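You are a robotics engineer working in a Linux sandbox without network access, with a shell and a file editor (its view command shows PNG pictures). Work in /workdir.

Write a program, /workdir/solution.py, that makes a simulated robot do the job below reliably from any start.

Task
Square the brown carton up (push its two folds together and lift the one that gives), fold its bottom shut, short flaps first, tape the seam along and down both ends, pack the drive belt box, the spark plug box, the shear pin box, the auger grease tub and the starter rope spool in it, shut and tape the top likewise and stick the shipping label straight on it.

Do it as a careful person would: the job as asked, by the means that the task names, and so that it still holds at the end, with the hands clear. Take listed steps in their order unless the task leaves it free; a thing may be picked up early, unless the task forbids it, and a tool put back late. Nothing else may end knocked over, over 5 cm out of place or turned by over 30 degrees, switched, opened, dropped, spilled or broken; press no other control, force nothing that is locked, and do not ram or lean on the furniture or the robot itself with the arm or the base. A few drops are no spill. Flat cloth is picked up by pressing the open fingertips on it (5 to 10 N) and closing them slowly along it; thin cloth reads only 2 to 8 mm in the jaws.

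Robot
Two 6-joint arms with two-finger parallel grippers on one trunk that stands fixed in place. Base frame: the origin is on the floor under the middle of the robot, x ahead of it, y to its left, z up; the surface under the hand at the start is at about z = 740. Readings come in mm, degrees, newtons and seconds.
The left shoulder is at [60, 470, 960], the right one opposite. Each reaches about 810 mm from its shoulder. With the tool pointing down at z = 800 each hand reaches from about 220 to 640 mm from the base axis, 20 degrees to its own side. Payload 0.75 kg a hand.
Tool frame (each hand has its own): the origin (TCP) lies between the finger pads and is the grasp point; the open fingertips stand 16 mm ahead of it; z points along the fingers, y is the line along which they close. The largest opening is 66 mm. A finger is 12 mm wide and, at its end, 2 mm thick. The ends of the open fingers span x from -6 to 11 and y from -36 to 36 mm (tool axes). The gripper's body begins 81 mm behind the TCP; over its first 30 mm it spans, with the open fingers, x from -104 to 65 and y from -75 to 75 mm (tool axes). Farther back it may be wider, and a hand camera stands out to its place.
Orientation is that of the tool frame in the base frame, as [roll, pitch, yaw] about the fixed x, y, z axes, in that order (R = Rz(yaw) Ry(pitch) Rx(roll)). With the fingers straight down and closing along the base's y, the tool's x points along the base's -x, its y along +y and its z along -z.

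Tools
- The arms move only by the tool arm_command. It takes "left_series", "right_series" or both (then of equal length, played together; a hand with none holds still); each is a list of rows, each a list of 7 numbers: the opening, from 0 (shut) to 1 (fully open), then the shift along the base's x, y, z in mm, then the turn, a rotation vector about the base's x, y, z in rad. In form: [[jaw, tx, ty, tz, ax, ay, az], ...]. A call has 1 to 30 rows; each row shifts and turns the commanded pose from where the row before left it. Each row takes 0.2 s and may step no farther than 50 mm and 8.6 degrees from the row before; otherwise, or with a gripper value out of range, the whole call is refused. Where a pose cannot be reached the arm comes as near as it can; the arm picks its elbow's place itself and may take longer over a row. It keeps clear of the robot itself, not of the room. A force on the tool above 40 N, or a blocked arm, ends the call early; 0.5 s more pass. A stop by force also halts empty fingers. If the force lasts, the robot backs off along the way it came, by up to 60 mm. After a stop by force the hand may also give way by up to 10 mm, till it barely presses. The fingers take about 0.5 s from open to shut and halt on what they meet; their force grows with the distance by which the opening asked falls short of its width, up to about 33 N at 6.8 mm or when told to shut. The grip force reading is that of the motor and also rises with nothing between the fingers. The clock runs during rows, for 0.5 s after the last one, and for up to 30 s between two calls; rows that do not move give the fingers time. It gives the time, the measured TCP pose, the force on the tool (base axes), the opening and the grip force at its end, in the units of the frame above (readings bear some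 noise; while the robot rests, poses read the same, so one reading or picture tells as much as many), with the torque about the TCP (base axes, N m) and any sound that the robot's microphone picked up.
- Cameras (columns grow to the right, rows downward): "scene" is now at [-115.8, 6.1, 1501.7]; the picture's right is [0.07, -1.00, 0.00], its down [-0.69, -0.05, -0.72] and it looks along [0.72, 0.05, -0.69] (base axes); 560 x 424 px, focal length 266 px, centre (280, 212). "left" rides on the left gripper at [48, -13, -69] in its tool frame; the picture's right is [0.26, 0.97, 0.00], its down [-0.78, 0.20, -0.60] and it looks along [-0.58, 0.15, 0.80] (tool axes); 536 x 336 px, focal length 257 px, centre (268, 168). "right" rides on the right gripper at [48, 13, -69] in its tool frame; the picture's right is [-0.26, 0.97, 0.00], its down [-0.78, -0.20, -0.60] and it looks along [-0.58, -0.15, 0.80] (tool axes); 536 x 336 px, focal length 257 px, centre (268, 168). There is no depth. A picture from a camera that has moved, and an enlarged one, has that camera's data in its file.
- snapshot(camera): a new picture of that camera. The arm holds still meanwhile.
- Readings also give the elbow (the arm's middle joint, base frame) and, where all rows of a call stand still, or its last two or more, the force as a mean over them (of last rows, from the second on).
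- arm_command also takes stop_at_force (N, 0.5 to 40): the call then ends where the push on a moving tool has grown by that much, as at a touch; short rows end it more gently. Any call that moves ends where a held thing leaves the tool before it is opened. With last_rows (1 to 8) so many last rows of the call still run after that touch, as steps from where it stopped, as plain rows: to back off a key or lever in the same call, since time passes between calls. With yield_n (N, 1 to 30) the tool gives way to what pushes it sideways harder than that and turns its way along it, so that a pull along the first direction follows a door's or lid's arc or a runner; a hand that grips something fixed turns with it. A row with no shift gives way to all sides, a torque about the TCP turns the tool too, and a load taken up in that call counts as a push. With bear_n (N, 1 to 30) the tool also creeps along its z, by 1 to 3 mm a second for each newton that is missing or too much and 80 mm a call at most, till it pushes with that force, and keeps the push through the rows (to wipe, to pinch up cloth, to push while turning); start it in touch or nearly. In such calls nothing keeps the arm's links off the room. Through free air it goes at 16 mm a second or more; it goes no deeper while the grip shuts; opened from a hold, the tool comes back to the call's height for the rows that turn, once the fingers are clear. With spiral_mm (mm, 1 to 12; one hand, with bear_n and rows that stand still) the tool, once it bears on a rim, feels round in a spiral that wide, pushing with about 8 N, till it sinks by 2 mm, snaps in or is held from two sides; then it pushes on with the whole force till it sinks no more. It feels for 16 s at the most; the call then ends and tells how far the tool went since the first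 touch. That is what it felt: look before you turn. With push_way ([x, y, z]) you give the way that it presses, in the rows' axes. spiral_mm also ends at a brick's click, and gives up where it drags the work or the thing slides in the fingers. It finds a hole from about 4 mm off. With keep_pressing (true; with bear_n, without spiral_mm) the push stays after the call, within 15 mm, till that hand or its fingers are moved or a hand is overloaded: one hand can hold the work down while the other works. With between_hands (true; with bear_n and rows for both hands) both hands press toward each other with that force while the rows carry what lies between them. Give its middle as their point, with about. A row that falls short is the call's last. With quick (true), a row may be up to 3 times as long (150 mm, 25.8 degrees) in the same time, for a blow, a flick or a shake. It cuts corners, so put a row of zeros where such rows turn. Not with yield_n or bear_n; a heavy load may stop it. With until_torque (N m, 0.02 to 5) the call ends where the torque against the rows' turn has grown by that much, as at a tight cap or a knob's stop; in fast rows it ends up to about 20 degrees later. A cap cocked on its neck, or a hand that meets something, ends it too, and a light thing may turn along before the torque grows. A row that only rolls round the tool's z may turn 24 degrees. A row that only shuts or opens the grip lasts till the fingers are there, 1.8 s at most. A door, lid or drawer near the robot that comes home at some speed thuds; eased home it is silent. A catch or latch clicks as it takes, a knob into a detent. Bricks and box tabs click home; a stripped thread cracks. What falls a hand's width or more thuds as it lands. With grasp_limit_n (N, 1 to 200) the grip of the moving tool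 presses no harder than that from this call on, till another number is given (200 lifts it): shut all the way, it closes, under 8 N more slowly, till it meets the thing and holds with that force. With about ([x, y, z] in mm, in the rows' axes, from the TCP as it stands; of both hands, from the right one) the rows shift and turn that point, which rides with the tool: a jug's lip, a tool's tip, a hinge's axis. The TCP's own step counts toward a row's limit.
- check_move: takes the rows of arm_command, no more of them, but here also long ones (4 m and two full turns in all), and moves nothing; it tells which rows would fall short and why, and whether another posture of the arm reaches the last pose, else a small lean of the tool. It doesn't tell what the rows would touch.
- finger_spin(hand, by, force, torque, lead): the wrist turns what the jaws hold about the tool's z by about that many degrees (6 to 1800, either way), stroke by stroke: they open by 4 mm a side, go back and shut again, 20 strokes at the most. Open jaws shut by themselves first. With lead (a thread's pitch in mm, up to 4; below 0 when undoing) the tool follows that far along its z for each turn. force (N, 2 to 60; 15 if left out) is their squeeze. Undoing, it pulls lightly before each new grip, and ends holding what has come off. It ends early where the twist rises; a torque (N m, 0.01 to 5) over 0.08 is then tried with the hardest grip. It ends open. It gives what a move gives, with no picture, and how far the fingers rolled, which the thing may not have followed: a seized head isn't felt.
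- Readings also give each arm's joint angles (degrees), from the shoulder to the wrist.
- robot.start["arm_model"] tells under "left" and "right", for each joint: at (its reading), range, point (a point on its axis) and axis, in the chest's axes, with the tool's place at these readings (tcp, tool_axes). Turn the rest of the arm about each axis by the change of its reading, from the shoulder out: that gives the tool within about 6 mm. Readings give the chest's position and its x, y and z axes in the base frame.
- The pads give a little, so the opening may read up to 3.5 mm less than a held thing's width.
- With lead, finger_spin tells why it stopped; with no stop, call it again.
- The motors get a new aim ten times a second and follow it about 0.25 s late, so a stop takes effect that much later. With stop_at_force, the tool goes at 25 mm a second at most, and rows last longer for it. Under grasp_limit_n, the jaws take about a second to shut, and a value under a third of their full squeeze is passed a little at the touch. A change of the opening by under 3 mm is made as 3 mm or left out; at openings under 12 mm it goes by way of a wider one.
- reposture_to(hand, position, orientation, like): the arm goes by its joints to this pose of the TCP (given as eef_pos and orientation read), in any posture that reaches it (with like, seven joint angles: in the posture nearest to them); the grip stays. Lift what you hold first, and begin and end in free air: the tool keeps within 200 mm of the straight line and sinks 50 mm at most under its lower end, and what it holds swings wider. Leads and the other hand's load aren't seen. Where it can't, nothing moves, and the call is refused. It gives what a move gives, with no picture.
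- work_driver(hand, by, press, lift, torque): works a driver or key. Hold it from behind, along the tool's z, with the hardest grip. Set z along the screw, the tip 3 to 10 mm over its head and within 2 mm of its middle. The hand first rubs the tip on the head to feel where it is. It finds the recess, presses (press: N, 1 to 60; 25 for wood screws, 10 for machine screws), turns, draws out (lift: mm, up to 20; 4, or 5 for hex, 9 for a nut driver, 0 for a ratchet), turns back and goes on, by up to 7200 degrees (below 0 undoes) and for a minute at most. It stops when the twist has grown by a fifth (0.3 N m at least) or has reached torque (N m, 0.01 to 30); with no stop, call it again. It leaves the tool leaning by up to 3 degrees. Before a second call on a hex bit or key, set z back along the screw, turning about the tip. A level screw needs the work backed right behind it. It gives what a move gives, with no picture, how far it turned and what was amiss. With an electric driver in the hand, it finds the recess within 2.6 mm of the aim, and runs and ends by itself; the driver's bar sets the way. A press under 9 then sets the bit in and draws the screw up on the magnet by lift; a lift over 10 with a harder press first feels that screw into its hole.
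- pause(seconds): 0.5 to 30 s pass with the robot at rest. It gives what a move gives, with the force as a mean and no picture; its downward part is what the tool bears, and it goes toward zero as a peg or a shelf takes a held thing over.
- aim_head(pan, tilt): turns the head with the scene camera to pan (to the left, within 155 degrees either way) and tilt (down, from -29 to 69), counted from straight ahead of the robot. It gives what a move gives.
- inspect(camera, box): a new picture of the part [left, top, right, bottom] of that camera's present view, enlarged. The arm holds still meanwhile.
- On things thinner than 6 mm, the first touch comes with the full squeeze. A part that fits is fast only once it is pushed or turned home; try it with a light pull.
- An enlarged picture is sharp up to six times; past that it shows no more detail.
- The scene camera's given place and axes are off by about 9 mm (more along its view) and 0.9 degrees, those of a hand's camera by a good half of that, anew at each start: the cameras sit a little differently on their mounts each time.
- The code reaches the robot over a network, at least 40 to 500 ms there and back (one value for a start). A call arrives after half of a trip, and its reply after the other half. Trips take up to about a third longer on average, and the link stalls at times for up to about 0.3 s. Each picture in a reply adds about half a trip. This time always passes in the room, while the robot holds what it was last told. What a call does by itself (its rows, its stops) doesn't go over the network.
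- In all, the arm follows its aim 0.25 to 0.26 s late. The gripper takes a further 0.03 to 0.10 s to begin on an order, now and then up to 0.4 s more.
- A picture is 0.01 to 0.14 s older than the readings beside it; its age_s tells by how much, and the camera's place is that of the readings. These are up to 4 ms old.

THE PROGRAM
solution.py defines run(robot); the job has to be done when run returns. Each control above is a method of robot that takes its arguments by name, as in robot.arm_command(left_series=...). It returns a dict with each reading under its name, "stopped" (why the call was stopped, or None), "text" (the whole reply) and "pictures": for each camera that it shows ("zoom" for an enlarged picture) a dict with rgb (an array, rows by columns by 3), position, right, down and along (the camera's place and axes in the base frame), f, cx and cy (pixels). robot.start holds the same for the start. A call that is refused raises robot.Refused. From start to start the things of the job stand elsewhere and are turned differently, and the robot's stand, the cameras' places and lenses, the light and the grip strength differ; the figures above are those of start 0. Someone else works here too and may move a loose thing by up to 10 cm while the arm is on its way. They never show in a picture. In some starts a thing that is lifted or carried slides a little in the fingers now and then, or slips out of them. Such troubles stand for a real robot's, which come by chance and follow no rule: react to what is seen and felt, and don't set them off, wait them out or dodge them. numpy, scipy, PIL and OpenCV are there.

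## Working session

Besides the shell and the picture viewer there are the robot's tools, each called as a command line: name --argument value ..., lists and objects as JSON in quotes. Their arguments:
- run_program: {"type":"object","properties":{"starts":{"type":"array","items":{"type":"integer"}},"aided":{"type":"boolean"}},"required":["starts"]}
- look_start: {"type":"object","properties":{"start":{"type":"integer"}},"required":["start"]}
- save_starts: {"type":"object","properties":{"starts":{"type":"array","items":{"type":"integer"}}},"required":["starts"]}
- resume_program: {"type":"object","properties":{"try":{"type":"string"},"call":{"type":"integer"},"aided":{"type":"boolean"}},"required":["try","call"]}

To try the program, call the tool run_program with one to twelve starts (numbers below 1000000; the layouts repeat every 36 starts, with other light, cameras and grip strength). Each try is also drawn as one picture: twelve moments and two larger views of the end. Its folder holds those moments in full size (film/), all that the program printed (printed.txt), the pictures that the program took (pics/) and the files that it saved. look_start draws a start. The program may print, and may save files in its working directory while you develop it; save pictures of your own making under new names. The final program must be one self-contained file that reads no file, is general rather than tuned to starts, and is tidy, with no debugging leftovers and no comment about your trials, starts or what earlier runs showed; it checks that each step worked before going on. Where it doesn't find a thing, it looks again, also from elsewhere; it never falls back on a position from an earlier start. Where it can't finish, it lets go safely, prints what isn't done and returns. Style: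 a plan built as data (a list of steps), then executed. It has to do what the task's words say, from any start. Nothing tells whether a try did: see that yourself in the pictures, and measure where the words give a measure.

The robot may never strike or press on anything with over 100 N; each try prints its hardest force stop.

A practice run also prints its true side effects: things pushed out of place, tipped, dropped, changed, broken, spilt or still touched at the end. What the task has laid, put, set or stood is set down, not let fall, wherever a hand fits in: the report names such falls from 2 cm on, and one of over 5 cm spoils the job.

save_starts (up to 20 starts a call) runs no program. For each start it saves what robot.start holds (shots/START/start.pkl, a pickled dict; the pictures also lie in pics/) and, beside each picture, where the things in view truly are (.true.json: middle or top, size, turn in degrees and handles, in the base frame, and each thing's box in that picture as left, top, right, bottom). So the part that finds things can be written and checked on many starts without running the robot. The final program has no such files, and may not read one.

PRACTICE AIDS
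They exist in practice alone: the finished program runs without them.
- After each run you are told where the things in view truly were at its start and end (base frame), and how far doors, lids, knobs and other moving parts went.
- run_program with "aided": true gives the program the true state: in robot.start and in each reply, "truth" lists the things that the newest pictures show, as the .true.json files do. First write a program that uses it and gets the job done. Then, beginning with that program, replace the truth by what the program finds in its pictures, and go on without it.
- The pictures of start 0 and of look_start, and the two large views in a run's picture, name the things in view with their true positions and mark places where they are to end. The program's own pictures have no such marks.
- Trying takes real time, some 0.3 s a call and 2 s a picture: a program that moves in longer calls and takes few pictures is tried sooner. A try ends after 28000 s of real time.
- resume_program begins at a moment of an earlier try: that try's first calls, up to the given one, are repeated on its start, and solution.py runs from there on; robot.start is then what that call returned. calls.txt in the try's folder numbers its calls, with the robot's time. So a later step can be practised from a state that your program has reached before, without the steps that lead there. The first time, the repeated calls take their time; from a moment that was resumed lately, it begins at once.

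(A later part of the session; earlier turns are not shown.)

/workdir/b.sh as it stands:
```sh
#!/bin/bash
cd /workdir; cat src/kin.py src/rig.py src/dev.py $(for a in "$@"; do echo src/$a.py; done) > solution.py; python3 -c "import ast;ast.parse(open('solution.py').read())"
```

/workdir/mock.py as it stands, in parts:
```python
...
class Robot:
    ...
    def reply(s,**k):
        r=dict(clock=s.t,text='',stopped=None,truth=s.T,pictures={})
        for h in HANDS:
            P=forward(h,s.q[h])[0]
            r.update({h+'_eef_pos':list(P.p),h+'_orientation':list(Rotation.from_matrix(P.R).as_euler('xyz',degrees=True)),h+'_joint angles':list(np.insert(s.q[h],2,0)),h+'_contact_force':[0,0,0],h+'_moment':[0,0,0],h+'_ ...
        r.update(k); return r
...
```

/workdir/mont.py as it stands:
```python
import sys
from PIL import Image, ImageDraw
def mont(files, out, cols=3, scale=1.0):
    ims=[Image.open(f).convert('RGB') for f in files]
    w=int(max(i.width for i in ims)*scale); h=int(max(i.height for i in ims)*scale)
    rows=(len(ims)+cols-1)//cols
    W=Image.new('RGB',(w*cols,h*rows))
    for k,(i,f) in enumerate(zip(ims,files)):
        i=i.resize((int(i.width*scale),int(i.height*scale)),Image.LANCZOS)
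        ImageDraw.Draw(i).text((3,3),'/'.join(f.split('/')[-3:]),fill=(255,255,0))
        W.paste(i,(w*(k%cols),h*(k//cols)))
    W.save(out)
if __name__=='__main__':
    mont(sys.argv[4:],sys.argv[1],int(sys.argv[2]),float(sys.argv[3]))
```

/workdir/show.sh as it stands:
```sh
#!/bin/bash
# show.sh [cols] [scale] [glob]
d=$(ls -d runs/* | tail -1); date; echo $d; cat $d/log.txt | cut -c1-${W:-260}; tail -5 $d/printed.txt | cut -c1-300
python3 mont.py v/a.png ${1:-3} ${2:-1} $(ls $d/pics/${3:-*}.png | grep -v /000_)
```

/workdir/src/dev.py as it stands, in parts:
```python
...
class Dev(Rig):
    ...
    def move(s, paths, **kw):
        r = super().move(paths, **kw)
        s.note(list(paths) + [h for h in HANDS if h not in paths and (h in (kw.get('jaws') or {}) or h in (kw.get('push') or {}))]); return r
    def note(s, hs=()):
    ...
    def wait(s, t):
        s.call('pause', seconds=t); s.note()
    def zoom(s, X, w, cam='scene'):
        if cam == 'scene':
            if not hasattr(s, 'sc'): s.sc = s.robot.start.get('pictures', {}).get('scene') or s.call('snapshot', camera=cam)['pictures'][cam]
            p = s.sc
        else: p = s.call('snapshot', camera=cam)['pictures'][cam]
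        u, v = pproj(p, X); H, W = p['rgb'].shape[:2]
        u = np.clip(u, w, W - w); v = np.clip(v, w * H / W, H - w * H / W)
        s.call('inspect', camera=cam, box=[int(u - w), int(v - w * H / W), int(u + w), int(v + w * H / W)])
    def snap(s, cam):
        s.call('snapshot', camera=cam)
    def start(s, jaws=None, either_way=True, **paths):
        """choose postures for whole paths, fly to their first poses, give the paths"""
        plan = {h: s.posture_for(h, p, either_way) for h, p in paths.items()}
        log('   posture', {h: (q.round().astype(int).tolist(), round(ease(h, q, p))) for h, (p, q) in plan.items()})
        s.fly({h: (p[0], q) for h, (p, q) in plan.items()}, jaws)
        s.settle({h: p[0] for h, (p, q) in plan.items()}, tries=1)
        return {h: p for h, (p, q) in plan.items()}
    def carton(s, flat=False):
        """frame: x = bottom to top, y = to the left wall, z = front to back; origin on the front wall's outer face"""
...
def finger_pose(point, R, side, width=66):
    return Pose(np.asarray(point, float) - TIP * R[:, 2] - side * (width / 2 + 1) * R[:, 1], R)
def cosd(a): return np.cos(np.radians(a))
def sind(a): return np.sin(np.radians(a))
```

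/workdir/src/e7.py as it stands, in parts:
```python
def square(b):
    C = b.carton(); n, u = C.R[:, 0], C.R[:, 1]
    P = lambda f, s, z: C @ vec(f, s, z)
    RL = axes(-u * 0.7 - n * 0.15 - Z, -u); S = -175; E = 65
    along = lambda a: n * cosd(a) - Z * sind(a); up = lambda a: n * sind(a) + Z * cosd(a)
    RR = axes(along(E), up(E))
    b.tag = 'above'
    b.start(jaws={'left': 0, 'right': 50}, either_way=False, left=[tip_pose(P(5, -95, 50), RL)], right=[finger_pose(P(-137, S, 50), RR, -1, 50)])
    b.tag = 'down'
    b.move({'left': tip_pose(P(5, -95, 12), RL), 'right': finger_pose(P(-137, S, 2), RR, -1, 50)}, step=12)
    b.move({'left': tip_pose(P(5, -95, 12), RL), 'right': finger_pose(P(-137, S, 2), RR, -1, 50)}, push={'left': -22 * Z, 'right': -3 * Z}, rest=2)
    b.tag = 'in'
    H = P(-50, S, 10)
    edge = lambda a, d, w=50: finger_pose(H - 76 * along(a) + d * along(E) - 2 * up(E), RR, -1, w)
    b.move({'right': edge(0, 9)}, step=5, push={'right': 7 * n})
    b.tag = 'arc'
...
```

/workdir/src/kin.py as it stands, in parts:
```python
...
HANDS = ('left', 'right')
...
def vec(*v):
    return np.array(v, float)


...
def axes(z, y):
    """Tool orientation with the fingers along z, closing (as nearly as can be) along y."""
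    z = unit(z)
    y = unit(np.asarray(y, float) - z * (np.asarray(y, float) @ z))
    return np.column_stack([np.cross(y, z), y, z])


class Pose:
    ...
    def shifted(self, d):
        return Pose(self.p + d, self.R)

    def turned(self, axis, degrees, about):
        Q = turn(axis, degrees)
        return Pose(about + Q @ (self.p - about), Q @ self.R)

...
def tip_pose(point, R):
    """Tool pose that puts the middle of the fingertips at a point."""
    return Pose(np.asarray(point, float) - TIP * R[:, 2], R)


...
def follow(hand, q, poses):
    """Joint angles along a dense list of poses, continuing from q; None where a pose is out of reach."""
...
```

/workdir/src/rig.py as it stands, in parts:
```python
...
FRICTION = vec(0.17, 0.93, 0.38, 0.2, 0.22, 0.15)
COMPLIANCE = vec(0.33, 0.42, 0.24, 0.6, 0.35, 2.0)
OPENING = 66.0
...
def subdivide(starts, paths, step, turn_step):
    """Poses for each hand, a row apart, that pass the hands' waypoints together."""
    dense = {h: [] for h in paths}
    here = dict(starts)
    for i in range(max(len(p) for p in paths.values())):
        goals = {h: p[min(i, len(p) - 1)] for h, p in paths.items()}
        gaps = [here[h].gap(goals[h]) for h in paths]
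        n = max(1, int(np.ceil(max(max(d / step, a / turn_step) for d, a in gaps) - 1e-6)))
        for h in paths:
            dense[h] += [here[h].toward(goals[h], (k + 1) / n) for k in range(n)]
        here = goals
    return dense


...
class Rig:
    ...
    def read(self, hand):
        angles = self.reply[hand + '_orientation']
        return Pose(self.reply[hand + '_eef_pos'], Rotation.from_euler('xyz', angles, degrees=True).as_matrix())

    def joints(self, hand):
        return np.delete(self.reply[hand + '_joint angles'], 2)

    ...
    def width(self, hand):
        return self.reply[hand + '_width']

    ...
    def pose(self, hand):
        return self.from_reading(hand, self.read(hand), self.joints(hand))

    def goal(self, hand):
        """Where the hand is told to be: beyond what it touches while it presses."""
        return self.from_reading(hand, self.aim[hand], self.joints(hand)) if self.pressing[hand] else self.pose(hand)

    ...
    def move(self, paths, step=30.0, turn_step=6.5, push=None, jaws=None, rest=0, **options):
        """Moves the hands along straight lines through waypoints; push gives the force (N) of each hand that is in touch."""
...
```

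```bash
cd /workdir && python3 - <<'E'
s=open('src/e7.py').read()
s=s.replace("S = -175","S = -200").replace("RR = axes(along(E), up(E))","RR = axes(along(E), -up(E))").replace("RR, -1","RR, 1")
s=s.replace("axes(-u * 0.7 - n * 0.15 - Z, -u)","axes(-u * 0.85 - Z, -u)").replace("P(5, -95,","P(12, -100,").replace("88 - E","92 - E")
open('src/e7.py','w').write(s)
E
./b.sh e7; python3 mock.py 11; grep posture /tmp/mock/log.txt
```

```text
    ~~~~~~^^^
  File "/workdir/solution.py", line 443, in square
    b.move({'right': G.shifted(150 * (u * (1 - cosd(a)) + Z * sind(a)))}, step=10, push={'right': 5 * (u * sind(a) + Z * cosd(a))})
    ~~~~~~^^^^^^^^^^^^^^^^^^^^^^^^^^^^^^^^^^^^^^^^^^^^^^^^^^^^^^^^^^^^^^^^^^^^^^^^^^^^^^^^^^^^^^^^^^^^^^^^^^^^^^^^^^^^^^^^^^^^^^^^^
  File "/workdir/solution.py", line 347, in move
    r = super().move(paths, **kw)
  File "/workdir/solution.py", line 270, in move
    plans = {h: self.rows(h, dense[h] + dense[h][-1:] * rest, push.get(h, np.zeros(3))) for h in paths}
                ~~~~~~~~~^^^^^^^^^^^^^^^^^^^^^^^^^^^^^^^^^^^^^^^^^^^^^^^^^^^^^^^^^^^^^^
  File "/workdir/solution.py", line 249, in rows
    raise Stuck(f'the {hand} hand cannot reach {np.round(pose.p)}')
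<run_path>.Stuck: the right hand cannot reach [412. -21. 965.]

above {'mutual': 17, 'l.slack': 14}
down {'l.slack': 10}
left up {'l.slack': -3}
left in {'mutual': 24, 'l.slack': 5}
press {'mutual': 31}
open {'mutual': 38, 'r.slack': 1}
time 50 tags 10
   posture {'left': ([42, 54, 63, 43, 40, -161], 14), 'right': ([57, 23, 114, -37, 33, -8], 25)}
   posture {'left': ([67, 24, 102, -41, 51, 7], 16)}
```

```bash
cd /workdir && cat > src/e7.py <<'E'
def square(b):
    C = b.carton(); n, u = C.R[:, 0], C.R[:, 1]
    P = lambda f, s, z: C @ vec(f, s, z)
    RL = axes(-u * 0.85 - Z, -u); S = -200; E = 66
    along = lambda a: n * cosd(a) - Z * sind(a); up = lambda a: n * sind(a) + Z * cosd(a)
    RR = axes(along(E), -up(E))
    b.tag = 'above'
    b.start(jaws={'left': 0, 'right': 50}, either_way=False, left=[tip_pose(P(12, -60, 50), RL)], right=[finger_pose(P(-137, S, 50), RR, 1, 50)])
    b.tag = 'down'
    b.move({'left': tip_pose(P(12, -92, 12), RL), 'right': finger_pose(P(-137, S, 2), RR, 1, 50)}, step=12)
    b.move({'left': tip_pose(P(12, -92, 12), RL), 'right': finger_pose(P(-137, S, 2), RR, 1, 50)}, push={'left': -22 * Z, 'right': -3 * Z}, rest=2)
    b.tag = 'in'
    H = P(-50, S, 10)
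    edge = lambda a, d, w=50: finger_pose(H - 76 * along(a) + d * along(E) - 2 * up(E), RR, 1, w)
    b.move({'right': edge(0, 9)}, step=5, push={'right': 5 * n})
    b.tag = 'arc'
    for a in (10, 20, 30, 40, 50, E):
        b.move({'right': edge(a, 9)}, step=7, push={'right': 3 * along(a) + 5 * up(a)})
    b.move({'right': edge(E, 24)}, step=6, push={'right': 3 * along(a) + 4 * up(a)})
    b.snap('right')
    b.tag = 'pinch'
    for w in (33, 16, 0):
        b.move({'right': edge(E, 24, max(w, 3))}, jaws={'right': w}, step=6, push={'right': 3 * up(a)})
    b.move({}, rest=2, push={'right': 0 * Z})
    b.snap('right')
    b.tag = 'left up'
    b.move({'left': tip_pose(P(12, -88, 18), RL)}, rest=2)
    R2 = axes(along(57), n)
    b.move({'left': tip_pose(P(0, 60, 90), RL)})
    b.tag = 'flap up'
    G = b.goal('right').turned(u, 90 - E, H)
    b.move({'right': G}, push={'right': 0 * Z})
    b.tag = 'left in'
    R2 = b.start(left=[tip_pose(P(-110, 60, 90), R2), tip_pose(P(-97, -70, 0), R2)])['left'][0].R
    b.move({'left': [tip_pose(P(-108, -65, 50), R2), tip_pose(P(-99, -68, 15), R2)]})
    b.tag = 'press'
    b.move({'left': tip_pose(P(-97, -68, 3), R2)}, step=8)
    b.move({'left': tip_pose(P(-97, -68, 3), R2)}, push={'left': -22 * Z}, rest=2)
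    b.zoom(P(-50, -100, 40), 90)
    def held(t, roll, back):
        d = 150 * (u * (1 - cosd(t)) + Z * sind(t))
        return G.turned(n, roll, G @ vec(0, 0, 4)).turned(u, -back, H).shifted(d)
    b.tag = 'open'
    for t in (10, 20, 30, 45, 60, 75, 90):
        b.move({'right': held(t, np.interp(t, [10, 90], [0, 42]), 0)}, step=10, push={'right': 5 * (u * sind(t) + Z * cosd(t))})
    b.zoom(P(-50, -50, 80), 110)
    b.tag = 'left out'
    radial = lambda t: u * cosd(t) - Z * sind(t)
    b.move({}, push={'right': 4 * u - 12 * Z}, rest=2)
    b.move({'left': tip_pose(P(-99, -68, 12), R2)}, rest=2)
    b.move({'left': [tip_pose(P(-140, -40, 70), R2), tip_pose(P(-150, 200, 130), R2)]})
    b.tag = 'over'
    for t in (100, 110, 120, 130):
        b.move({'right': held(t, 42, 0)}, step=10, push={'right': 5 * (u * sind(t) + Z * cosd(t)) + 8 * radial(t)})
    b.zoom(P(-50, 0, 80), 110)
    b.tag = 'back'
    for t in (115, 100, 90):
        b.move({'right': held(t, 42, 0)}, step=10, push={'right': 4 * radial(t)})
    b.move({}, jaws={'right': 60}, rest=3)
    b.wait(5)
    return C, G
def run(robot):
    b = Dev(robot); b.wait(0.5)
    square(b)
E
./b.sh e7; python3 mock.py 11; grep posture /tmp/mock/log.txt
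```

```text
down {'l.slack': 13}
left up {'l.slack': 15}
left in {'mutual': 23}
press {'mutual': 30}
open {'mutual': 37}
left out {'l.stand': 17}
time 74 tags 13
   posture {'left': ([39, 48, 74, -131, -38, 9], 22), 'right': ([57, 23, 113, -35, 34, -10], 26)}
   posture {'left': ([66, 24, 108, -45, 46, 12], 16)}
```

```bash
cd /workdir && sed -i 's/RL = axes(-u \* 0.85 - Z, -u)/RL = axes(-u * 0.85 - Z, -u - 0.5 * n)/' src/e7.py; ./b.sh e7; python3 mock.py 11; grep posture /tmp/mock/log.txt;  sed -i 's/-u - 0.5 \* n/-u + 0.5 * n/' src/e7.py; ./b.sh e7; python3 mock.py 11; grep posture /tmp/mock/log.txt
```

```text
down {'l.slack': 13}
left up {'l.slack': 15}
left in {'mutual': 23}
press {'mutual': 30}
open {'mutual': 37}
left out {'l.stand': 17}
time 77 tags 13
   posture {'left': ([39, 48, 74, 49, 38, 156], 19), 'right': ([57, 23, 113, -35, 34, -10], 26)}
   posture {'left': ([66, 24, 108, -45, 46, 12], 16)}
above {'mutual': 35}
down {'l.slack': 13}
arc {'mutual': 29}
pinch {'mutual': 29}
left up {'mutual': 35, 'l.slack': 15}
left in {'mutual': 23}
press {'mutual': 30}
open {'mutual': 37}
left out {'l.stand': 17}
time 73 tags 13
   posture {'left': ([39, 48, 74, 49, 38, -138], 22), 'right': ([57, 23, 113, -35, 34, -10], 26)}
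   posture {'left': ([66, 24, 108, -45, 46, 12], 16)}
```

run_program --starts '[11]' --aided true

```text
start 11: the program ran to its end; ended at 73 s after 49 calls; force stops 2, the hardest at 43 N; side effects: none; picture: runs/026_start11/film.png
truly, at the start (base frame, mm): brown carton middle [453.0, 62.0, 742.0], turned -85.0 degrees; drive belt box middle [654.0, 187.0, 753.0], turned -36.0 degrees; brown carton inside top [409.0, 59.0, 818.0], turned -85.0 degrees; spark plug box middle [360.0, 354.0, 752.0], turned -71.0 degrees; shear pin box middle [666.0, 321.0, 754.0], turned 45.0 degrees; auger grease tub middle [438.0, 287.0, 758.0], turned 108.0 degrees; starter rope spool middle [523.0, 357.0, 755.0], turned -30.0 degrees; shipping label middle [703.0, -266.0, 815.0], turned -95.0 degrees; brown carton back bottom flap middle [376.0, -94.0, 751.0], turned to 0.0 degrees (shut 90.0, open 0.0); brown carton back wall middle [465.0, -87.0, 751.0], turned to 178.0 degrees (shut 90.0, open 0.0); brown carton front bottom flap middle [365.0, 55.0, 742.0], turned to 0.0 degrees (shut 90.0, open 0.0); brown carton left bottom flap middle [366.0, 91.0, 748.0], turned to 0.0 degrees (shut 90.0, open 0.0); brown carton left wall middle [450.0, 97.0, 748.0], turned to 2.0 degrees (shut 90.0, open 0.0); brown carton back top flap middle [554.0, -80.0, 751.0], turned to 0.0 degrees (shut 90.0, open 0.0); brown carton left top flap middle [535.0, 104.0, 748.0], turned to 0.0 degrees (shut 90.0, open 0.0); brown carton front top flap middle [542.0, 69.0, 742.0], turned to 0.0 degrees (shut 90.0, open 0.0)
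truly, at the end (base frame, mm): brown carton middle [471.0, 70.0, 742.0], turned -73.0 degrees; drive belt box middle [654.0, 187.0, 753.0], turned -36.0 degrees; brown carton inside top [429.0, 57.0, 819.0], turned -73.0 degrees; spark plug box middle [360.0, 354.0, 752.0], turned -71.0 degrees; shear pin box middle [666.0, 321.0, 754.0], turned 45.0 degrees; auger grease tub middle [438.0, 287.0, 758.0], turned 108.0 degrees; starter rope spool middle [523.0, 357.0, 755.0], turned -30.0 degrees; shipping label middle [703.0, -266.0, 815.0], turned -95.0 degrees; brown carton front bottom flap middle [386.0, 44.0, 742.0], turned to -0.2 degrees (shut 90.0, open 0.0); brown carton left bottom flap middle [380.0, 79.0, 749.0], turned to -1.1 degrees (shut 90.0, open 0.0); brown carton back bottom flap middle [430.0, -100.0, 754.0], turned to -4.2 degrees (shut 90.0, open 0.0); brown carton left wall middle [461.0, 103.0, 748.0], turned to 2.0 degrees (shut 90.0, open 0.0); brown carton back wall middle [515.0, -74.0, 751.0], turned to 178.0 degrees (shut 90.0, open 0.0); brown carton right bottom flap middle [444.0, -132.0, 745.0], turned to 1.3 degrees (shut 90.0, open 0.0); brown carton left top flap middle [542.0, 128.0, 749.0], turned to -0.8 degrees (shut 90.0, open 0.0); brown carton back top flap middle [600.0, -48.0, 751.0], turned to -0.8 degrees (shut 90.0, open 0.0)
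truly, parts that move: brown carton back bottom flap turns from 90 (shut) to 0 (open) degrees: 0 at the start, -20.6 to 1.2 on the way, -4.2 at the end; brown carton back wall turns from 90 (shut) to 0 (open) degrees: 178 at the start, 178 to 178 on the way, 178 at the end; brown carton front bottom flap turns from 90 (shut) to 0 (open) degrees: 0 at the start, -0.2 to 3.1 on the way, -0.2 at the end; brown carton left bottom flap turns from 90 (shut) to 0 (open) degrees: 0 at the start, -2.6 to 0.1 on the way, -1.1 at the end; brown carton left wall turns from 90 (shut) to 0 (open) degrees: 2 at the start, 2 to 2 on the way, 2 at the end; brown carton back top flap turns from 90 (shut) to 0 (open) degrees: 0 at the start, -4.7 to 0 on the way, -0.8 at the end; brown carton left top flap turns from 90 (shut) to 0 (open) degrees: 0 at the start, -4.7 to 0 on the way, -0.8 at the end; brown carton front top flap turns from 90 (shut) to 0 (open) degrees: 0 at the start, 0 to 5.4 on the way, 0.9 at the end
```

```bash
cd /workdir && ./show.sh 3 0.9
```

```text
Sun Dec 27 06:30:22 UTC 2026
runs/026_start11
#0 t0 start ||  car 453 62 742 y-85 t0
#1 t1 start
   posture {'left': ([39, 48, 74, 49, 38, -138], 22), 'right': ([57, 23, 113, -35, 34, -10], 26)}
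#2 t7 above |l 464 17 793 e -5 4 -10 F -6 5 2 w0 |r 346 -149 818 e -3 -2 2 F 4 4 -2 w50
#3 t8 above |l 468 15 794 e -1 1 -9 F 7 -5 -4 w0 |r 349 -148 816 e 0 -1 0 F 0 2 2 w50
#4 t9 down |l 473 -18 770 e 2 0 6 F -5 6 3 w0 |r 350 -148 768 e 0 -1 1 F 0 -2 2 w50
#5 t10 down |l 471 -17 762 e 0 1 -3 F 9 -5 33 w0 |r 349 -148 765 e -1 -1 -2 F 2 1 6 w49
#6 t12 in |r 361 -148 766 e -2 -2 -1 F -10 -6 5 w51
#7 t13 arc |r 362 -148 777 e -2 -2 -3 F -6 -3 -8 w52 || BBF=-8 car 453 62 742 y-85 t0
#8 t14 arc |r 363 -147 785 e -4 -2 -8 F 0 1 0 w50 STOP stopped in row 2 (left hand): the force on the tool passed its limit at 43 N (the readings || BBF=-8 FTF=2 car 454 62 744 y-85 t2
#9 t16 arc |r 373 -148 797 e 0 -3 -8 F -4 -3 -7 w51 || BBF=-11 BTF=-3 FTF=4 LTF=-3 car 456 64 746 y-83 t4
#10 t17 arc |r 379 -148 805 e -1 -4 -10 F -6 -3 -7 w52 || BBF=-12 BTF=-4 FTF=4 LTF=-4 car 457 64 749 y-83 t6
#11 t18 arc |r 388 -150 812 e -1 -6 -13 F -7 -5 -6 w52 || BBF=-14 BTF=-4 FTF=5 LTF=-4 car 458 65 751 y-81 t7
#12 t19 arc |r 406 -150 822 e -1 -8 -13 F -10 -10 -2 w52 || BBF=-21 BTF=-5 FTF=5 LTF=-5 car 461 68 752 y-78 t8
#13 t20 arc |r 413 -149 810 e 0 -7 -12 F -7 -8 0 w51 || BBF=-16 BTF=-3 FTF=4 LTF=-4 car 465 72 750 y-76 t6
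#15 t22 pinch |r 408 -143 815 e 2 0 -4 F 4 4 -2 w33 || BBF=-5 car 466 73 742 y-74 t0
#16 t23 pinch |r 401 -143 812 e 3 0 -4 F 3 5 -2 w16
#17 t24 pinch |r 394 -144 809 e 3 -1 -3 F 4 5 -2 w0
#18 t25 pinch |r 390 -145 806 e -2 -1 -7 F 0 0 1 w0
#20 t27 left up |l 508 -43 842 e 37 -29 71 F -2 0 -3 w0
#21 t29 left up |l 448 129 857 e 0 -3 14 F 5 -4 -2 w0
#22 t30 flap up |r 417 -143 811 e -2 -2 -8 F -4 -4 0 w0
   posture {'left': ([66, 24, 108, -45, 46, 12], 16)}
#23 t35 left in |l 330 112 846 e 0 0 2 F 1 -6 -3 w0
#24 t36 left in |l 331 113 844 e 1 1 1 F 2 -5 -2 w0
#25 t38 left in |l 349 -12 769 e -2 3 0 F -3 7 5 w0 ||  car 469 73 742 y-73 t0
#26 t39 press |l 355 -19 766 e 2 -5 10 F -7 11 14 w1 || FBF=3 LBF=-3 car 474 68 747 y-72 t3
#27 t40 press |l 354 -17 761 e 0 -3 4 F -2 2 7 w1 STOP stopped in row 3 (left hand): the force on the tool passed its limit at 42 N (the readings || BBF=-4 car 472 68 742 y-73 t0
#29 t42 open |r 420 -136 849 e 1 4 4 F 0 -1 -4 w0
#30 t43 open |r 420 -128 875 e 1 4 5 F 5 5 0 w0
#31 t44 open |r 418 -116 898 e 0 6 5 F -2 -1 -4 w0
#32 t46 open |r 415 -93 926 e -1 6 2 F -1 -1 -3 w0
#33 t47 open |r 411 -62 950 e -2 7 2 F -2 -2 -2 w0
#34 t49 open |r 408 -25 961 e -3 7 -1 F -6 -5 0 w0
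#35 t50 open |r 404 12 962 e -4 6 -6 F -5 -5 -1 w0
#37 t52 left out |r 402 5 925 e -6 -1 -42 F 0 2 2 w0
#38 t53 left out |l 350 -13 761 e -1 1 -5 F 3 -8 -3 w0 || BBF=-4 car 471 70 742 y-73 t0
#39 t56 left out |l 280 243 898 e 1 -6 14 F 2 -4 -1 w0
#40 t58 over |r 400 33 928 e -5 1 -37 F -5 -7 -1 w0
#41 t59 over |r 399 55 918 e -5 -1 -41 F -7 -6 0 w0
#42 t60 over |r 398 76 903 e -4 -4 -44 F -7 -7 -1 w0
#43 t61 over |r 398 95 884 e -2 -7 -48 F -7 -9 0 w0
#45 t63 back |r 406 68 924 e 3 -1 -29 F 6 8 -1 w0
#46 t64 back |r 408 32 940 e 2 0 -25 F 6 7 0 w0
#47 t66 back |r 408 7 944 e 0 1 -23 F 6 6 0 w0
#48 t67 back |r 410 8 958 e 3 3 -10 F 2 2 -1 w60
#49 t73 back
```

View /workdir/v/a.png

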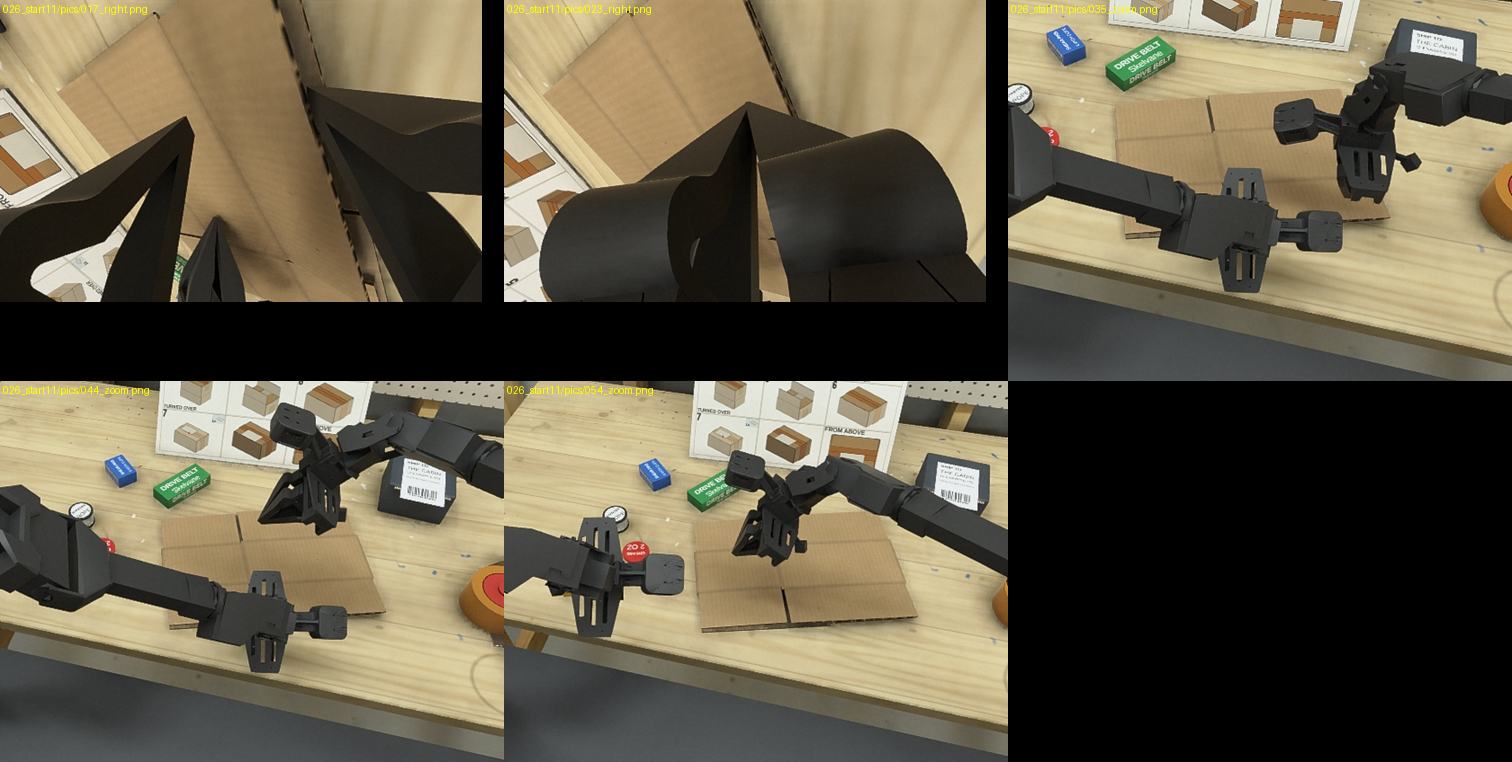

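```bash
cd /workdir && python3 - <<'E'
s=open('src/rig.py').read()
s=s.replace("COMPLIANCE = vec(0.33, 0.42, 0.24, 0.6, 0.35, 2.0)","COMPLIANCE = vec(0.3, 0.25, 0.22, 0.5, 0.3, 2.0)")
s=s.replace("""                for h in paths:
                    self.pressing[h], self.lag""","""                for h in HANDS:
                    self.pressing[h], self.lag""")
open('src/rig.py','w').write(s)
s=open('src/dev.py').read()
s=s.replace("""        s.note(list(paths)""","""        s.hist[-1][3]['cmd'] = {h: (follow(h, s.joints(h), [s.aim[h]])[0], s.lag[h], s.strain[h]) for h in HANDS if s.pressing[h]}
        s.note(list(paths)""")
open('src/dev.py','w').write(s)
s=open('src/e7.py').read()
s=s.replace("RL = axes(-u * 0.85 - Z, -u + 0.5 * n); S = -200; E = 66","RL = axes(-u * 0.85 - Z, -u + 0.3 * n); S = -205; E = 57")
s=s.replace("P(12, -60, 50)","P(-15, -50, 50)").replace("P(12, -92, 12)","P(-15, -80, 12)").replace("P(12, -88, 18)","P(-15, -76, 18)")
a=s.index("    b.tag = 'arc'"); b=s.index("    b.snap('right')")
s=s[:a]+'''    b.tag = 'arc'
    z0 = b.pose('right').p[2]; a = 0
    for i in range(9):
        want = min(a + 12, E)
        b.move({'right': edge(want, 9)}, step=7, push={'right': 3 * n + 7 * Z})
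        a = np.degrees(np.arcsin(np.clip((b.pose('right').p[2] - z0 - 3) / 76, 0, 1)))
        if a > E - 10: break
    b.move({'right': edge(E, 9)}, step=6, push={'right': 7 * up(E)})
    b.move({'right': edge(E, 20)}, step=6, push={'right': 3 * along(E) + 6 * up(E)})
'''+s[b:]
s=s.replace("edge(E, 24, max(w, 3))}, jaws={'right': w}, step=6, push={'right': 3 * up(a)}","edge(E, 20, max(w, 3))}, jaws={'right': w}, step=6, push={'right': 5 * up(E)}")
s=s.replace("""    b.snap('right')
    b.tag = 'left up'""","""    b.snap('right')
    if b.width('right') < 0.4 and 'MOCK' not in globals() and b.T['brown carton back bottom flap']['now'] > -35: return
    b.tag = 'left up'""")
s=s.replace("b.move({}, rest=2, push={'right': 0 * Z})","b.move({}, rest=2, push={'right': 3 * up(E)})")
open('src/e7.py','w').write(s)
E
./b.sh e7; python3 mock.py 11; grep posture /tmp/mock/log.txt
```

```text
left up {'l.slack': 8}
left in {'mutual': 25}
press {'mutual': 33}
open {'mutual': 40}
left out {'l.stand': 17}
time 75 tags 13
   posture {'left': ([41, 44, 83, 54, 34, -154], 21), 'right': ([60, 22, 119, -57, 33, 13], 25)}
   posture {'left': ([66, 24, 108, -45, 46, 12], 16)}
```

run_program --starts '[11]' --aided true

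```text
start 11: the program ran to its end; ended at 78 s after 53 calls; force stops 0; side effects: none; picture: runs/027_start11/film.png
truly, at the start (base frame, mm): brown carton middle [453.0, 62.0, 742.0], turned -85.0 degrees; drive belt box middle [654.0, 187.0, 753.0], turned -36.0 degrees; brown carton inside top [409.0, 59.0, 818.0], turned -85.0 degrees; spark plug box middle [360.0, 354.0, 752.0], turned -71.0 degrees; shear pin box middle [666.0, 321.0, 754.0], turned 45.0 degrees; auger grease tub middle [438.0, 287.0, 758.0], turned 108.0 degrees; starter rope spool middle [523.0, 357.0, 755.0], turned -30.0 degrees; shipping label middle [703.0, -266.0, 815.0], turned -95.0 degrees; brown carton back bottom flap middle [376.0, -94.0, 751.0], turned to 0.0 degrees (shut 90.0, open 0.0); brown carton back wall middle [465.0, -87.0, 751.0], turned to 178.0 degrees (shut 90.0, open 0.0); brown carton front bottom flap middle [365.0, 55.0, 742.0], turned to 0.0 degrees (shut 90.0, open 0.0); brown carton left bottom flap middle [366.0, 91.0, 748.0], turned to 0.0 degrees (shut 90.0, open 0.0); brown carton left wall middle [450.0, 97.0, 748.0], turned to 2.0 degrees (shut 90.0, open 0.0); brown carton back top flap middle [554.0, -80.0, 751.0], turned to 0.0 degrees (shut 90.0, open 0.0); brown carton left top flap middle [535.0, 104.0, 748.0], turned to 0.0 degrees (shut 90.0, open 0.0); brown carton front top flap middle [542.0, 69.0, 742.0], turned to 0.0 degrees (shut 90.0, open 0.0)
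truly, at the end (base frame, mm): brown carton middle [485.0, 73.0, 742.0], turned -77.0 degrees; drive belt box middle [654.0, 187.0, 753.0], turned -36.0 degrees; brown carton inside top [441.0, 63.0, 818.0], turned -77.0 degrees; spark plug box middle [360.0, 354.0, 752.0], turned -71.0 degrees; shear pin box middle [666.0, 321.0, 754.0], turned 45.0 degrees; auger grease tub middle [438.0, 287.0, 758.0], turned 108.0 degrees; starter rope spool middle [523.0, 357.0, 755.0], turned -30.0 degrees; shipping label middle [703.0, -266.0, 815.0], turned -95.0 degrees; brown carton back bottom flap middle [433.0, -92.0, 760.0], turned to -13.9 degrees (shut 90.0, open 0.0); brown carton front bottom flap middle [398.0, 53.0, 742.0], turned to 0.1 degrees (shut 90.0, open 0.0); brown carton left bottom flap middle [394.0, 88.0, 748.0], turned to 0.1 degrees (shut 90.0, open 0.0); brown carton left wall middle [477.0, 108.0, 748.0], turned to 2.0 degrees (shut 90.0, open 0.0); brown carton back wall middle [519.0, -73.0, 751.0], turned to 178.0 degrees (shut 90.0, open 0.0); brown carton right bottom flap middle [444.0, -126.0, 745.0], turned to 0.4 degrees (shut 90.0, open 0.0); brown carton left top flap middle [559.0, 127.0, 749.0], turned to -0.8 degrees (shut 90.0, open 0.0); brown carton back top flap middle [605.0, -52.0, 752.0], turned to -0.9 degrees (shut 90.0, open 0.0)
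truly, parts that move: brown carton back bottom flap turns from 90 (shut) to 0 (open) degrees: 0 at the start, -32.3 to 0 on the way, -13.9 at the end; brown carton back wall turns from 90 (shut) to 0 (open) degrees: 178 at the start, 177 to 178 on the way, 178 at the end; brown carton front bottom flap turns from 90 (shut) to 0 (open) degrees: 0 at the start, 0 to 0.1 on the way, 0.1 at the end; brown carton left bottom flap turns from 90 (shut) to 0 (open) degrees: 0 at the start, 0 to 0.1 on the way, 0.1 at the end; brown carton left wall turns from 90 (shut) to 0 (open) degrees: 2 at the start, 2 to 3 on the way, 2 at the end; brown carton back top flap turns from 90 (shut) to 0 (open) degrees: 0 at the start, -8.3 to 0 on the way, -0.9 at the end; brown carton left top flap turns from 90 (shut) to 0 (open) degrees: 0 at the start, -8.5 to 0 on the way, -0.8 at the end; brown carton front top flap turns from 90 (shut) to 0 (open) degrees: 0 at the start, 0 to 9.3 on the way, 1.1 at the end
```

```bash
cd /workdir && ./show.sh 3 0.9
```

```text
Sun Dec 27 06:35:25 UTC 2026
runs/027_start11
#0 t0 start ||  car 453 62 742 y-85 t0
#1 t1 start
   posture {'left': ([41, 44, 83, 54, 34, -154], 21), 'right': ([60, 22, 119, -57, 33, 13], 25)}
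#2 t7 above |l 437 25 794 e -5 4 -8 F -5 4 2 w0 |r 343 -154 821 e -3 -2 3 F 3 4 -3 w50
#3 t8 above |l 441 22 796 e -1 1 -7 F 6 -4 -4 w0 |r 346 -154 817 e 0 -1 -1 F 0 2 2 w50
#4 t10 down |l 445 -8 769 e 1 0 4 F -5 4 2 w0 |r 345 -152 771 e 0 0 1 F 0 -2 2 w50
#5 t11 down |l 442 -8 762 e -1 1 -3 F 12 -11 21 w0 |r 344 -155 767 e -2 -3 -3 F 0 -1 4 w50 ||  car 453 63 742 y-85 t0
#6 t12 in |r 357 -154 767 e -3 -3 -2 F -13 -9 8 w52 ||  car 452 63 742 y-85 t0
#7 t13 arc |r 358 -153 779 e -3 -2 -6 F -6 -2 -11 w52 || BBF=-8 car 452 63 742 y-85 t0
#8 t14 arc |r 360 -153 786 e -4 -2 -8 F -5 -1 -12 w52 || BBF=-9 car 452 63 743 y-85 t2
#9 t15 arc |r 361 -153 789 e -5 -2 -10 F -8 -2 -14 w52 || BBF=-9 BTF=-3 FTF=3 LTF=-3 car 452 63 744 y-85 t3
#10 t16 arc |r 362 -153 792 e -6 -2 -11 F -7 -2 -14 w52 || BBF=-9 BTF=-4 FTF=4 LTF=-4 car 452 63 745 y-85 t4
#11 t17 arc |r 362 -152 793 e -7 -2 -13 F -9 -2 -14 w53 || BBF=-10 BTF=-4 FTF=4 LTF=-4 car 453 63 746 y-85 t4
#12 t18 arc |r 363 -152 794 e -7 -2 -13 F -9 -2 -13 w53 || BBF=-10 BTF=-4 FTF=5 LTF=-4 car 453 63 746 y-85 t5
#13 t19 arc |r 363 -152 794 e -7 -2 -13 F -9 -3 -14 w53
#14 t20 arc |r 363 -152 795 e -7 -2 -13 F -10 -3 -13 w53
#15 t21 arc |r 364 -152 795 e -7 -2 -13 F -10 -3 -14 w53
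#16 t22 arc |r 384 -154 808 e -10 -6 -25 F -10 -2 -17 w53 || BBF=-10 BTF=-8 FTF=9 LTF=-8 car 455 67 750 y-81 t9
#17 t24 arc |r 394 -156 810 e -6 -9 -14 F -14 -9 -7 w53 || BBF=-10 BTF=-8 FTF=9 LTF=-8 car 455 69 750 y-78 t9
#19 t25 pinch |r 392 -155 807 e -2 -7 -12 F 0 2 -6 w34 || BBF=-24 car 452 71 744 y-75 t2
#20 t26 pinch |r 387 -155 804 e 1 -6 -10 F 2 2 -5 w16 || BBF=-32 car 449 70 742 y-74 t0
#21 t27 pinch |r 383 -155 802 e 2 -5 -9 F 5 4 1 w5 || BBF=-32 car 448 70 742 y-74 t0
#22 t28 pinch |r 381 -155 800 e 0 -6 -11 F 2 1 0 w5 || BBF=-31 car 448 70 742 y-74 t0
#24 t30 left up |l 449 0 768 e 5 4 -3 F 0 1 -1 w0 || BBF=-24 car 451 72 749 y-75 t3
#25 t32 left up |l 443 125 846 e -4 -7 4 F 4 -4 -2 w0 || BBF=-20 LW=3 car 457 72 754 y-76 t5
#26 t34 flap up |r 414 -148 816 e -6 -1 -6 F 2 3 0 w0 STOP stopped in row 6 (right hand): the held thing left the tool; the commanded pose is now the || BBF=-14 car 485 73 742 y-77 t0
   posture {'left': ([66, 24, 108, -45, 46, 12], 16)}
#27 t40 left in |l 331 113 843 e 1 1 -1 F 2 -5 -3 w0
#28 t41 left in |l 330 113 844 e 1 1 0 F 2 -6 -3 w0
#29 t43 left in |l 349 -11 767 e -2 4 -2 F -3 7 2 w0
#30 t44 press |l 353 -15 759 e 0 -1 2 F -4 9 4 w0
#31 t45 press |l 353 -16 759 e 0 -2 2 F -4 -1 33 w0
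#33 t47 open |r 421 -142 852 e 1 2 3 F -2 -2 -2 w0
#34 t48 open |r 421 -134 876 e 1 4 3 F 6 5 -1 w0
#35 t49 open |r 419 -122 899 e 1 5 2 F 0 1 -3 w0
#36 t51 open |r 416 -99 929 e -1 5 1 F 0 0 -3 w0
#37 t52 open |r 413 -67 954 e -1 6 2 F -2 -1 -2 w0
#38 t54 open |r 409 -32 966 e -2 5 -1 F -5 -4 -1 w0
#39 t55 open |r 405 6 967 e -3 5 -4 F -6 -6 0 w0
#41 t57 left out |r 404 1 944 e -4 0 -28 F 1 2 2 w0
#42 t58 left out |l 351 -14 759 e 0 0 -7 F 0 2 -2 w0
#43 t61 left out |l 282 241 897 e 3 -8 13 F 1 -4 -1 w0
#44 t63 over |r 403 28 944 e -3 1 -25 F -4 -4 0 w0
#45 t64 over |r 402 51 935 e -2 -1 -27 F -5 -7 0 w0
#46 t65 over |r 401 72 921 e -2 -3 -30 F -6 -7 -2 w0
#47 t66 over |r 401 92 903 e 0 -5 -33 F -6 -9 -1 w0
#49 t68 back |r 404 63 936 e 1 -1 -21 F 6 8 -1 w0
#50 t70 back |r 409 27 949 e 3 0 -20 F 7 6 1 w0
#51 t71 back |r 411 2 955 e 3 1 -17 F 6 7 0 w0
#52 t72 back |r 413 3 962 e 5 2 -9 F 0 1 -3 w60
#53 t78 back
```

View /workdir/v/a.png

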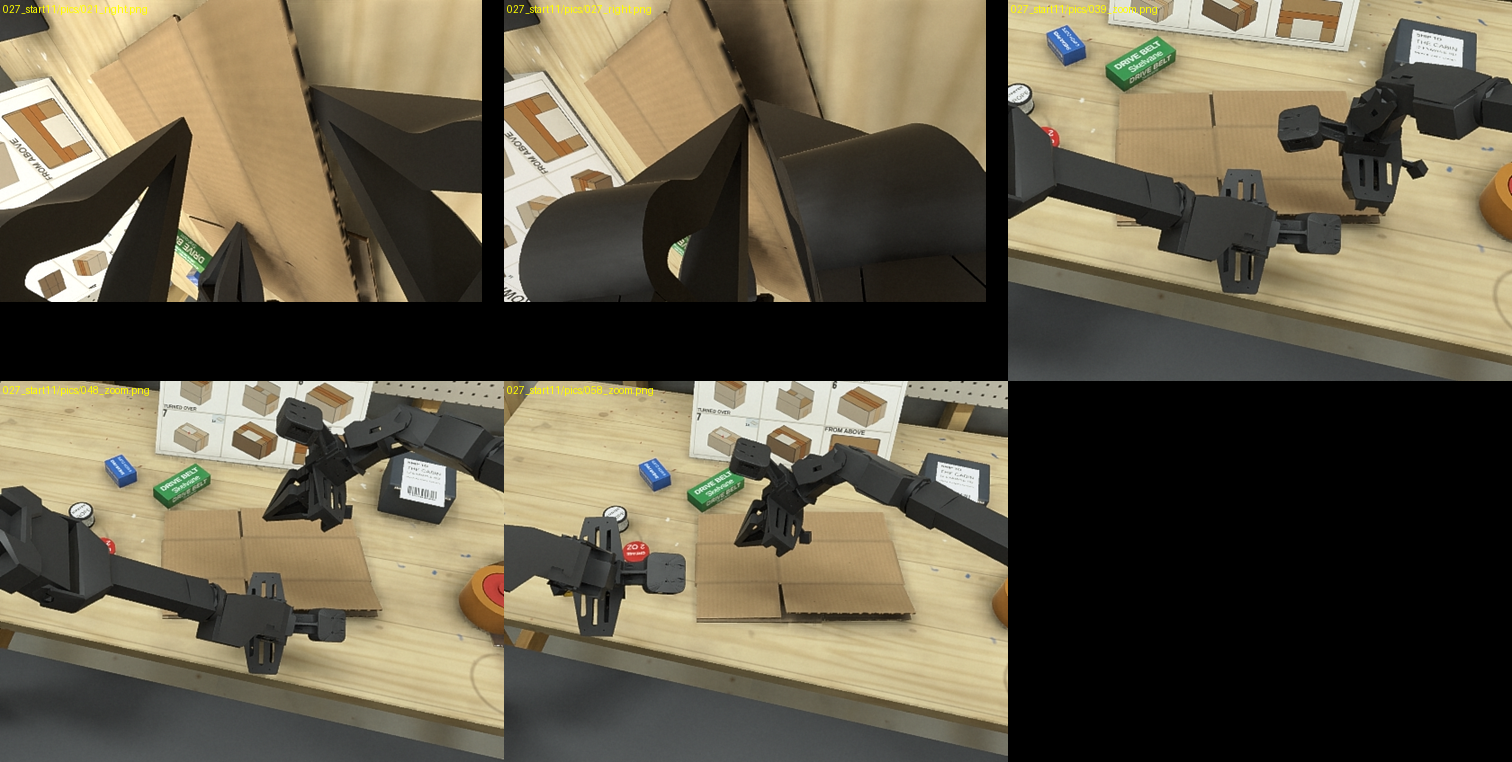

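```bash
cd /workdir && python3 - <<'E'
s=open('src/e7.py').read()
s=s.replace("RL = axes(-u * 0.85 - Z, -u + 0.3 * n); S = -205; E = 57","RL = axes(-u * 0.95 - Z, -u + 0.3 * n); S = -195; E = 77")
a=s.index("    z0 = b.pose"); b=s.index("    b.snap('right')")
s=s[:a]+'''    for a in (10, 20, 30, 40, 50, 62, E):
        b.move({'right': edge(a, 9)}, step=7, push={'right': 3 * along(a) + 5 * up(a)})
    b.move({'right': edge(E, 24)}, step=6, push={'right': 3 * along(E) + 4 * up(E)})
'''+s[b:]
s=s.replace("edge(E, 20, max(w, 3))}, jaws={'right': w}, step=6, push={'right': 5 * up(E)}","edge(E, 24, max(w, 3))}, jaws={'right': w}, step=6, push={'right': 4 * up(E)}")
s=s.replace("P(-15, -80, 12)","P(-15, -75, 12)").replace("P(-15, -76, 18)","P(-15, -71, 18)")
s=s.replace("b.width('right') < 0.4 and 'MOCK' not in globals() and b.T['brown carton back bottom flap']['now'] > -35","'MOCK' not in globals() and b.T['brown carton back bottom flap']['now'] > -55")
s=s.replace("push={'left': -22 * Z}, rest=2)\n    b.zoom","push={'left': -18 * Z}, rest=2)\n    b.zoom")
open('src/e7.py','w').write(s)
E
./b.sh e7; python3 mock.py 11; grep posture /tmp/mock/log.txt
```

```text
left in {'mutual': 23}
press {'mutual': 31}
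open {'mutual': 38}
left out {'l.stand': 17}
time 75 tags 13
   posture {'left': ([40, 44, 85, -118, -34, 19], 26), 'right': ([53, 26, 106, -15, 41, -31], 33)}
   posture {'left': ([66, 24, 108, -45, 46, 12], 16)}
```

run_program --starts '[11]' --aided true

```text
start 11: the program ran to its end; ended at 75 s after 51 calls; force stops 0; side effects: spares back bottom is still touched; picture: runs/028_start11/film.png
truly, at the start (base frame, mm): brown carton middle [453.0, 62.0, 742.0], turned -85.0 degrees; drive belt box middle [654.0, 187.0, 753.0], turned -36.0 degrees; brown carton inside top [409.0, 59.0, 818.0], turned -85.0 degrees; spark plug box middle [360.0, 354.0, 752.0], turned -71.0 degrees; shear pin box middle [666.0, 321.0, 754.0], turned 45.0 degrees; auger grease tub middle [438.0, 287.0, 758.0], turned 108.0 degrees; starter rope spool middle [523.0, 357.0, 755.0], turned -30.0 degrees; shipping label middle [703.0, -266.0, 815.0], turned -95.0 degrees; brown carton back bottom flap middle [376.0, -94.0, 751.0], turned to 0.0 degrees (shut 90.0, open 0.0); brown carton back wall middle [465.0, -87.0, 751.0], turned to 178.0 degrees (shut 90.0, open 0.0); brown carton front bottom flap middle [365.0, 55.0, 742.0], turned to 0.0 degrees (shut 90.0, open 0.0); brown carton left bottom flap middle [366.0, 91.0, 748.0], turned to 0.0 degrees (shut 90.0, open 0.0); brown carton left wall middle [450.0, 97.0, 748.0], turned to 2.0 degrees (shut 90.0, open 0.0); brown carton back top flap middle [554.0, -80.0, 751.0], turned to 0.0 degrees (shut 90.0, open 0.0); brown carton left top flap middle [535.0, 104.0, 748.0], turned to 0.0 degrees (shut 90.0, open 0.0); brown carton front top flap middle [542.0, 69.0, 742.0], turned to 0.0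 degrees (shut 90.0, open 0.0)
truly, at the end (base frame, mm): brown carton middle [470.0, 50.0, 743.0], turned -87.0 degrees; drive belt box middle [654.0, 187.0, 753.0], turned -36.0 degrees; brown carton inside top [427.0, 48.0, 821.0], turned -87.0 degrees; spark plug box middle [360.0, 354.0, 752.0], turned -71.0 degrees; shear pin box middle [666.0, 321.0, 754.0], turned 45.0 degrees; auger grease tub middle [438.0, 287.0, 758.0], turned 108.0 degrees; starter rope spool middle [523.0, 357.0, 755.0], turned -30.0 degrees; shipping label middle [703.0, -266.0, 815.0], turned -95.0 degrees; brown carton back bottom flap middle [401.0, 52.0, 929.0], turned to -54.2 degrees (shut 90.0, open 0.0); brown carton back wall middle [473.0, 56.0, 897.0], turned to 87.8 degrees (shut 90.0, open 0.0); brown carton left bottom flap middle [382.0, 161.0, 822.0], turned to 0.0 degrees (shut 90.0, open 0.0); brown carton right bottom flap middle [392.0, -63.0, 822.0], turned to -0.0 degrees (shut 90.0, open 0.0); brown carton back top flap middle [562.0, 60.0, 895.0], turned to -0.3 degrees (shut 90.0, open 0.0); brown carton right wall middle [477.0, -59.0, 820.0], turned to 92.2 degrees (shut 90.0, open 0.0); brown carton left wall middle [467.0, 164.0, 820.0], turned to 92.2 degrees (shut 90.0, open 0.0); brown carton front bottom flap middle [381.0, 46.0, 746.0], turned to 1.2 degrees (shut 90.0, open 0.0)
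truly, parts that move: brown carton back bottom flap turns from 90 (shut) to 0 (open) degrees: 0 at the start, -90.5 to 0.5 on the way, -54.2 at the end; brown carton back wall turns from 90 (shut) to 0 (open) degrees: 178 at the start, 45 to 178 on the way, 87.8 at the end; brown carton front bottom flap turns from 90 (shut) to 0 (open) degrees: 0 at the start, -1 to 2.2 on the way, 1.2 at the end; brown carton left bottom flap turns from 90 (shut) to 0 (open) degrees: 0 at the start, 0 to 0 on the way, 0 at the end; brown carton left wall turns from 90 (shut) to 0 (open) degrees: 2 at the start, 2 to 135 on the way, 92.2 at the end; brown carton back top flap turns from 90 (shut) to 0 (open) degrees: 0 at the start, -0.4 to 0 on the way, -0.3 at the end; brown carton left top flap turns from 90 (shut) to 0 (open) degrees: 0 at the start, -0.4 to 0 on the way, -0.4 at the end; brown carton front top flap turns from 90 (shut) to 0 (open) degrees: 0 at the start, 0 to 0.8 on the way, 0.8 at the end
```

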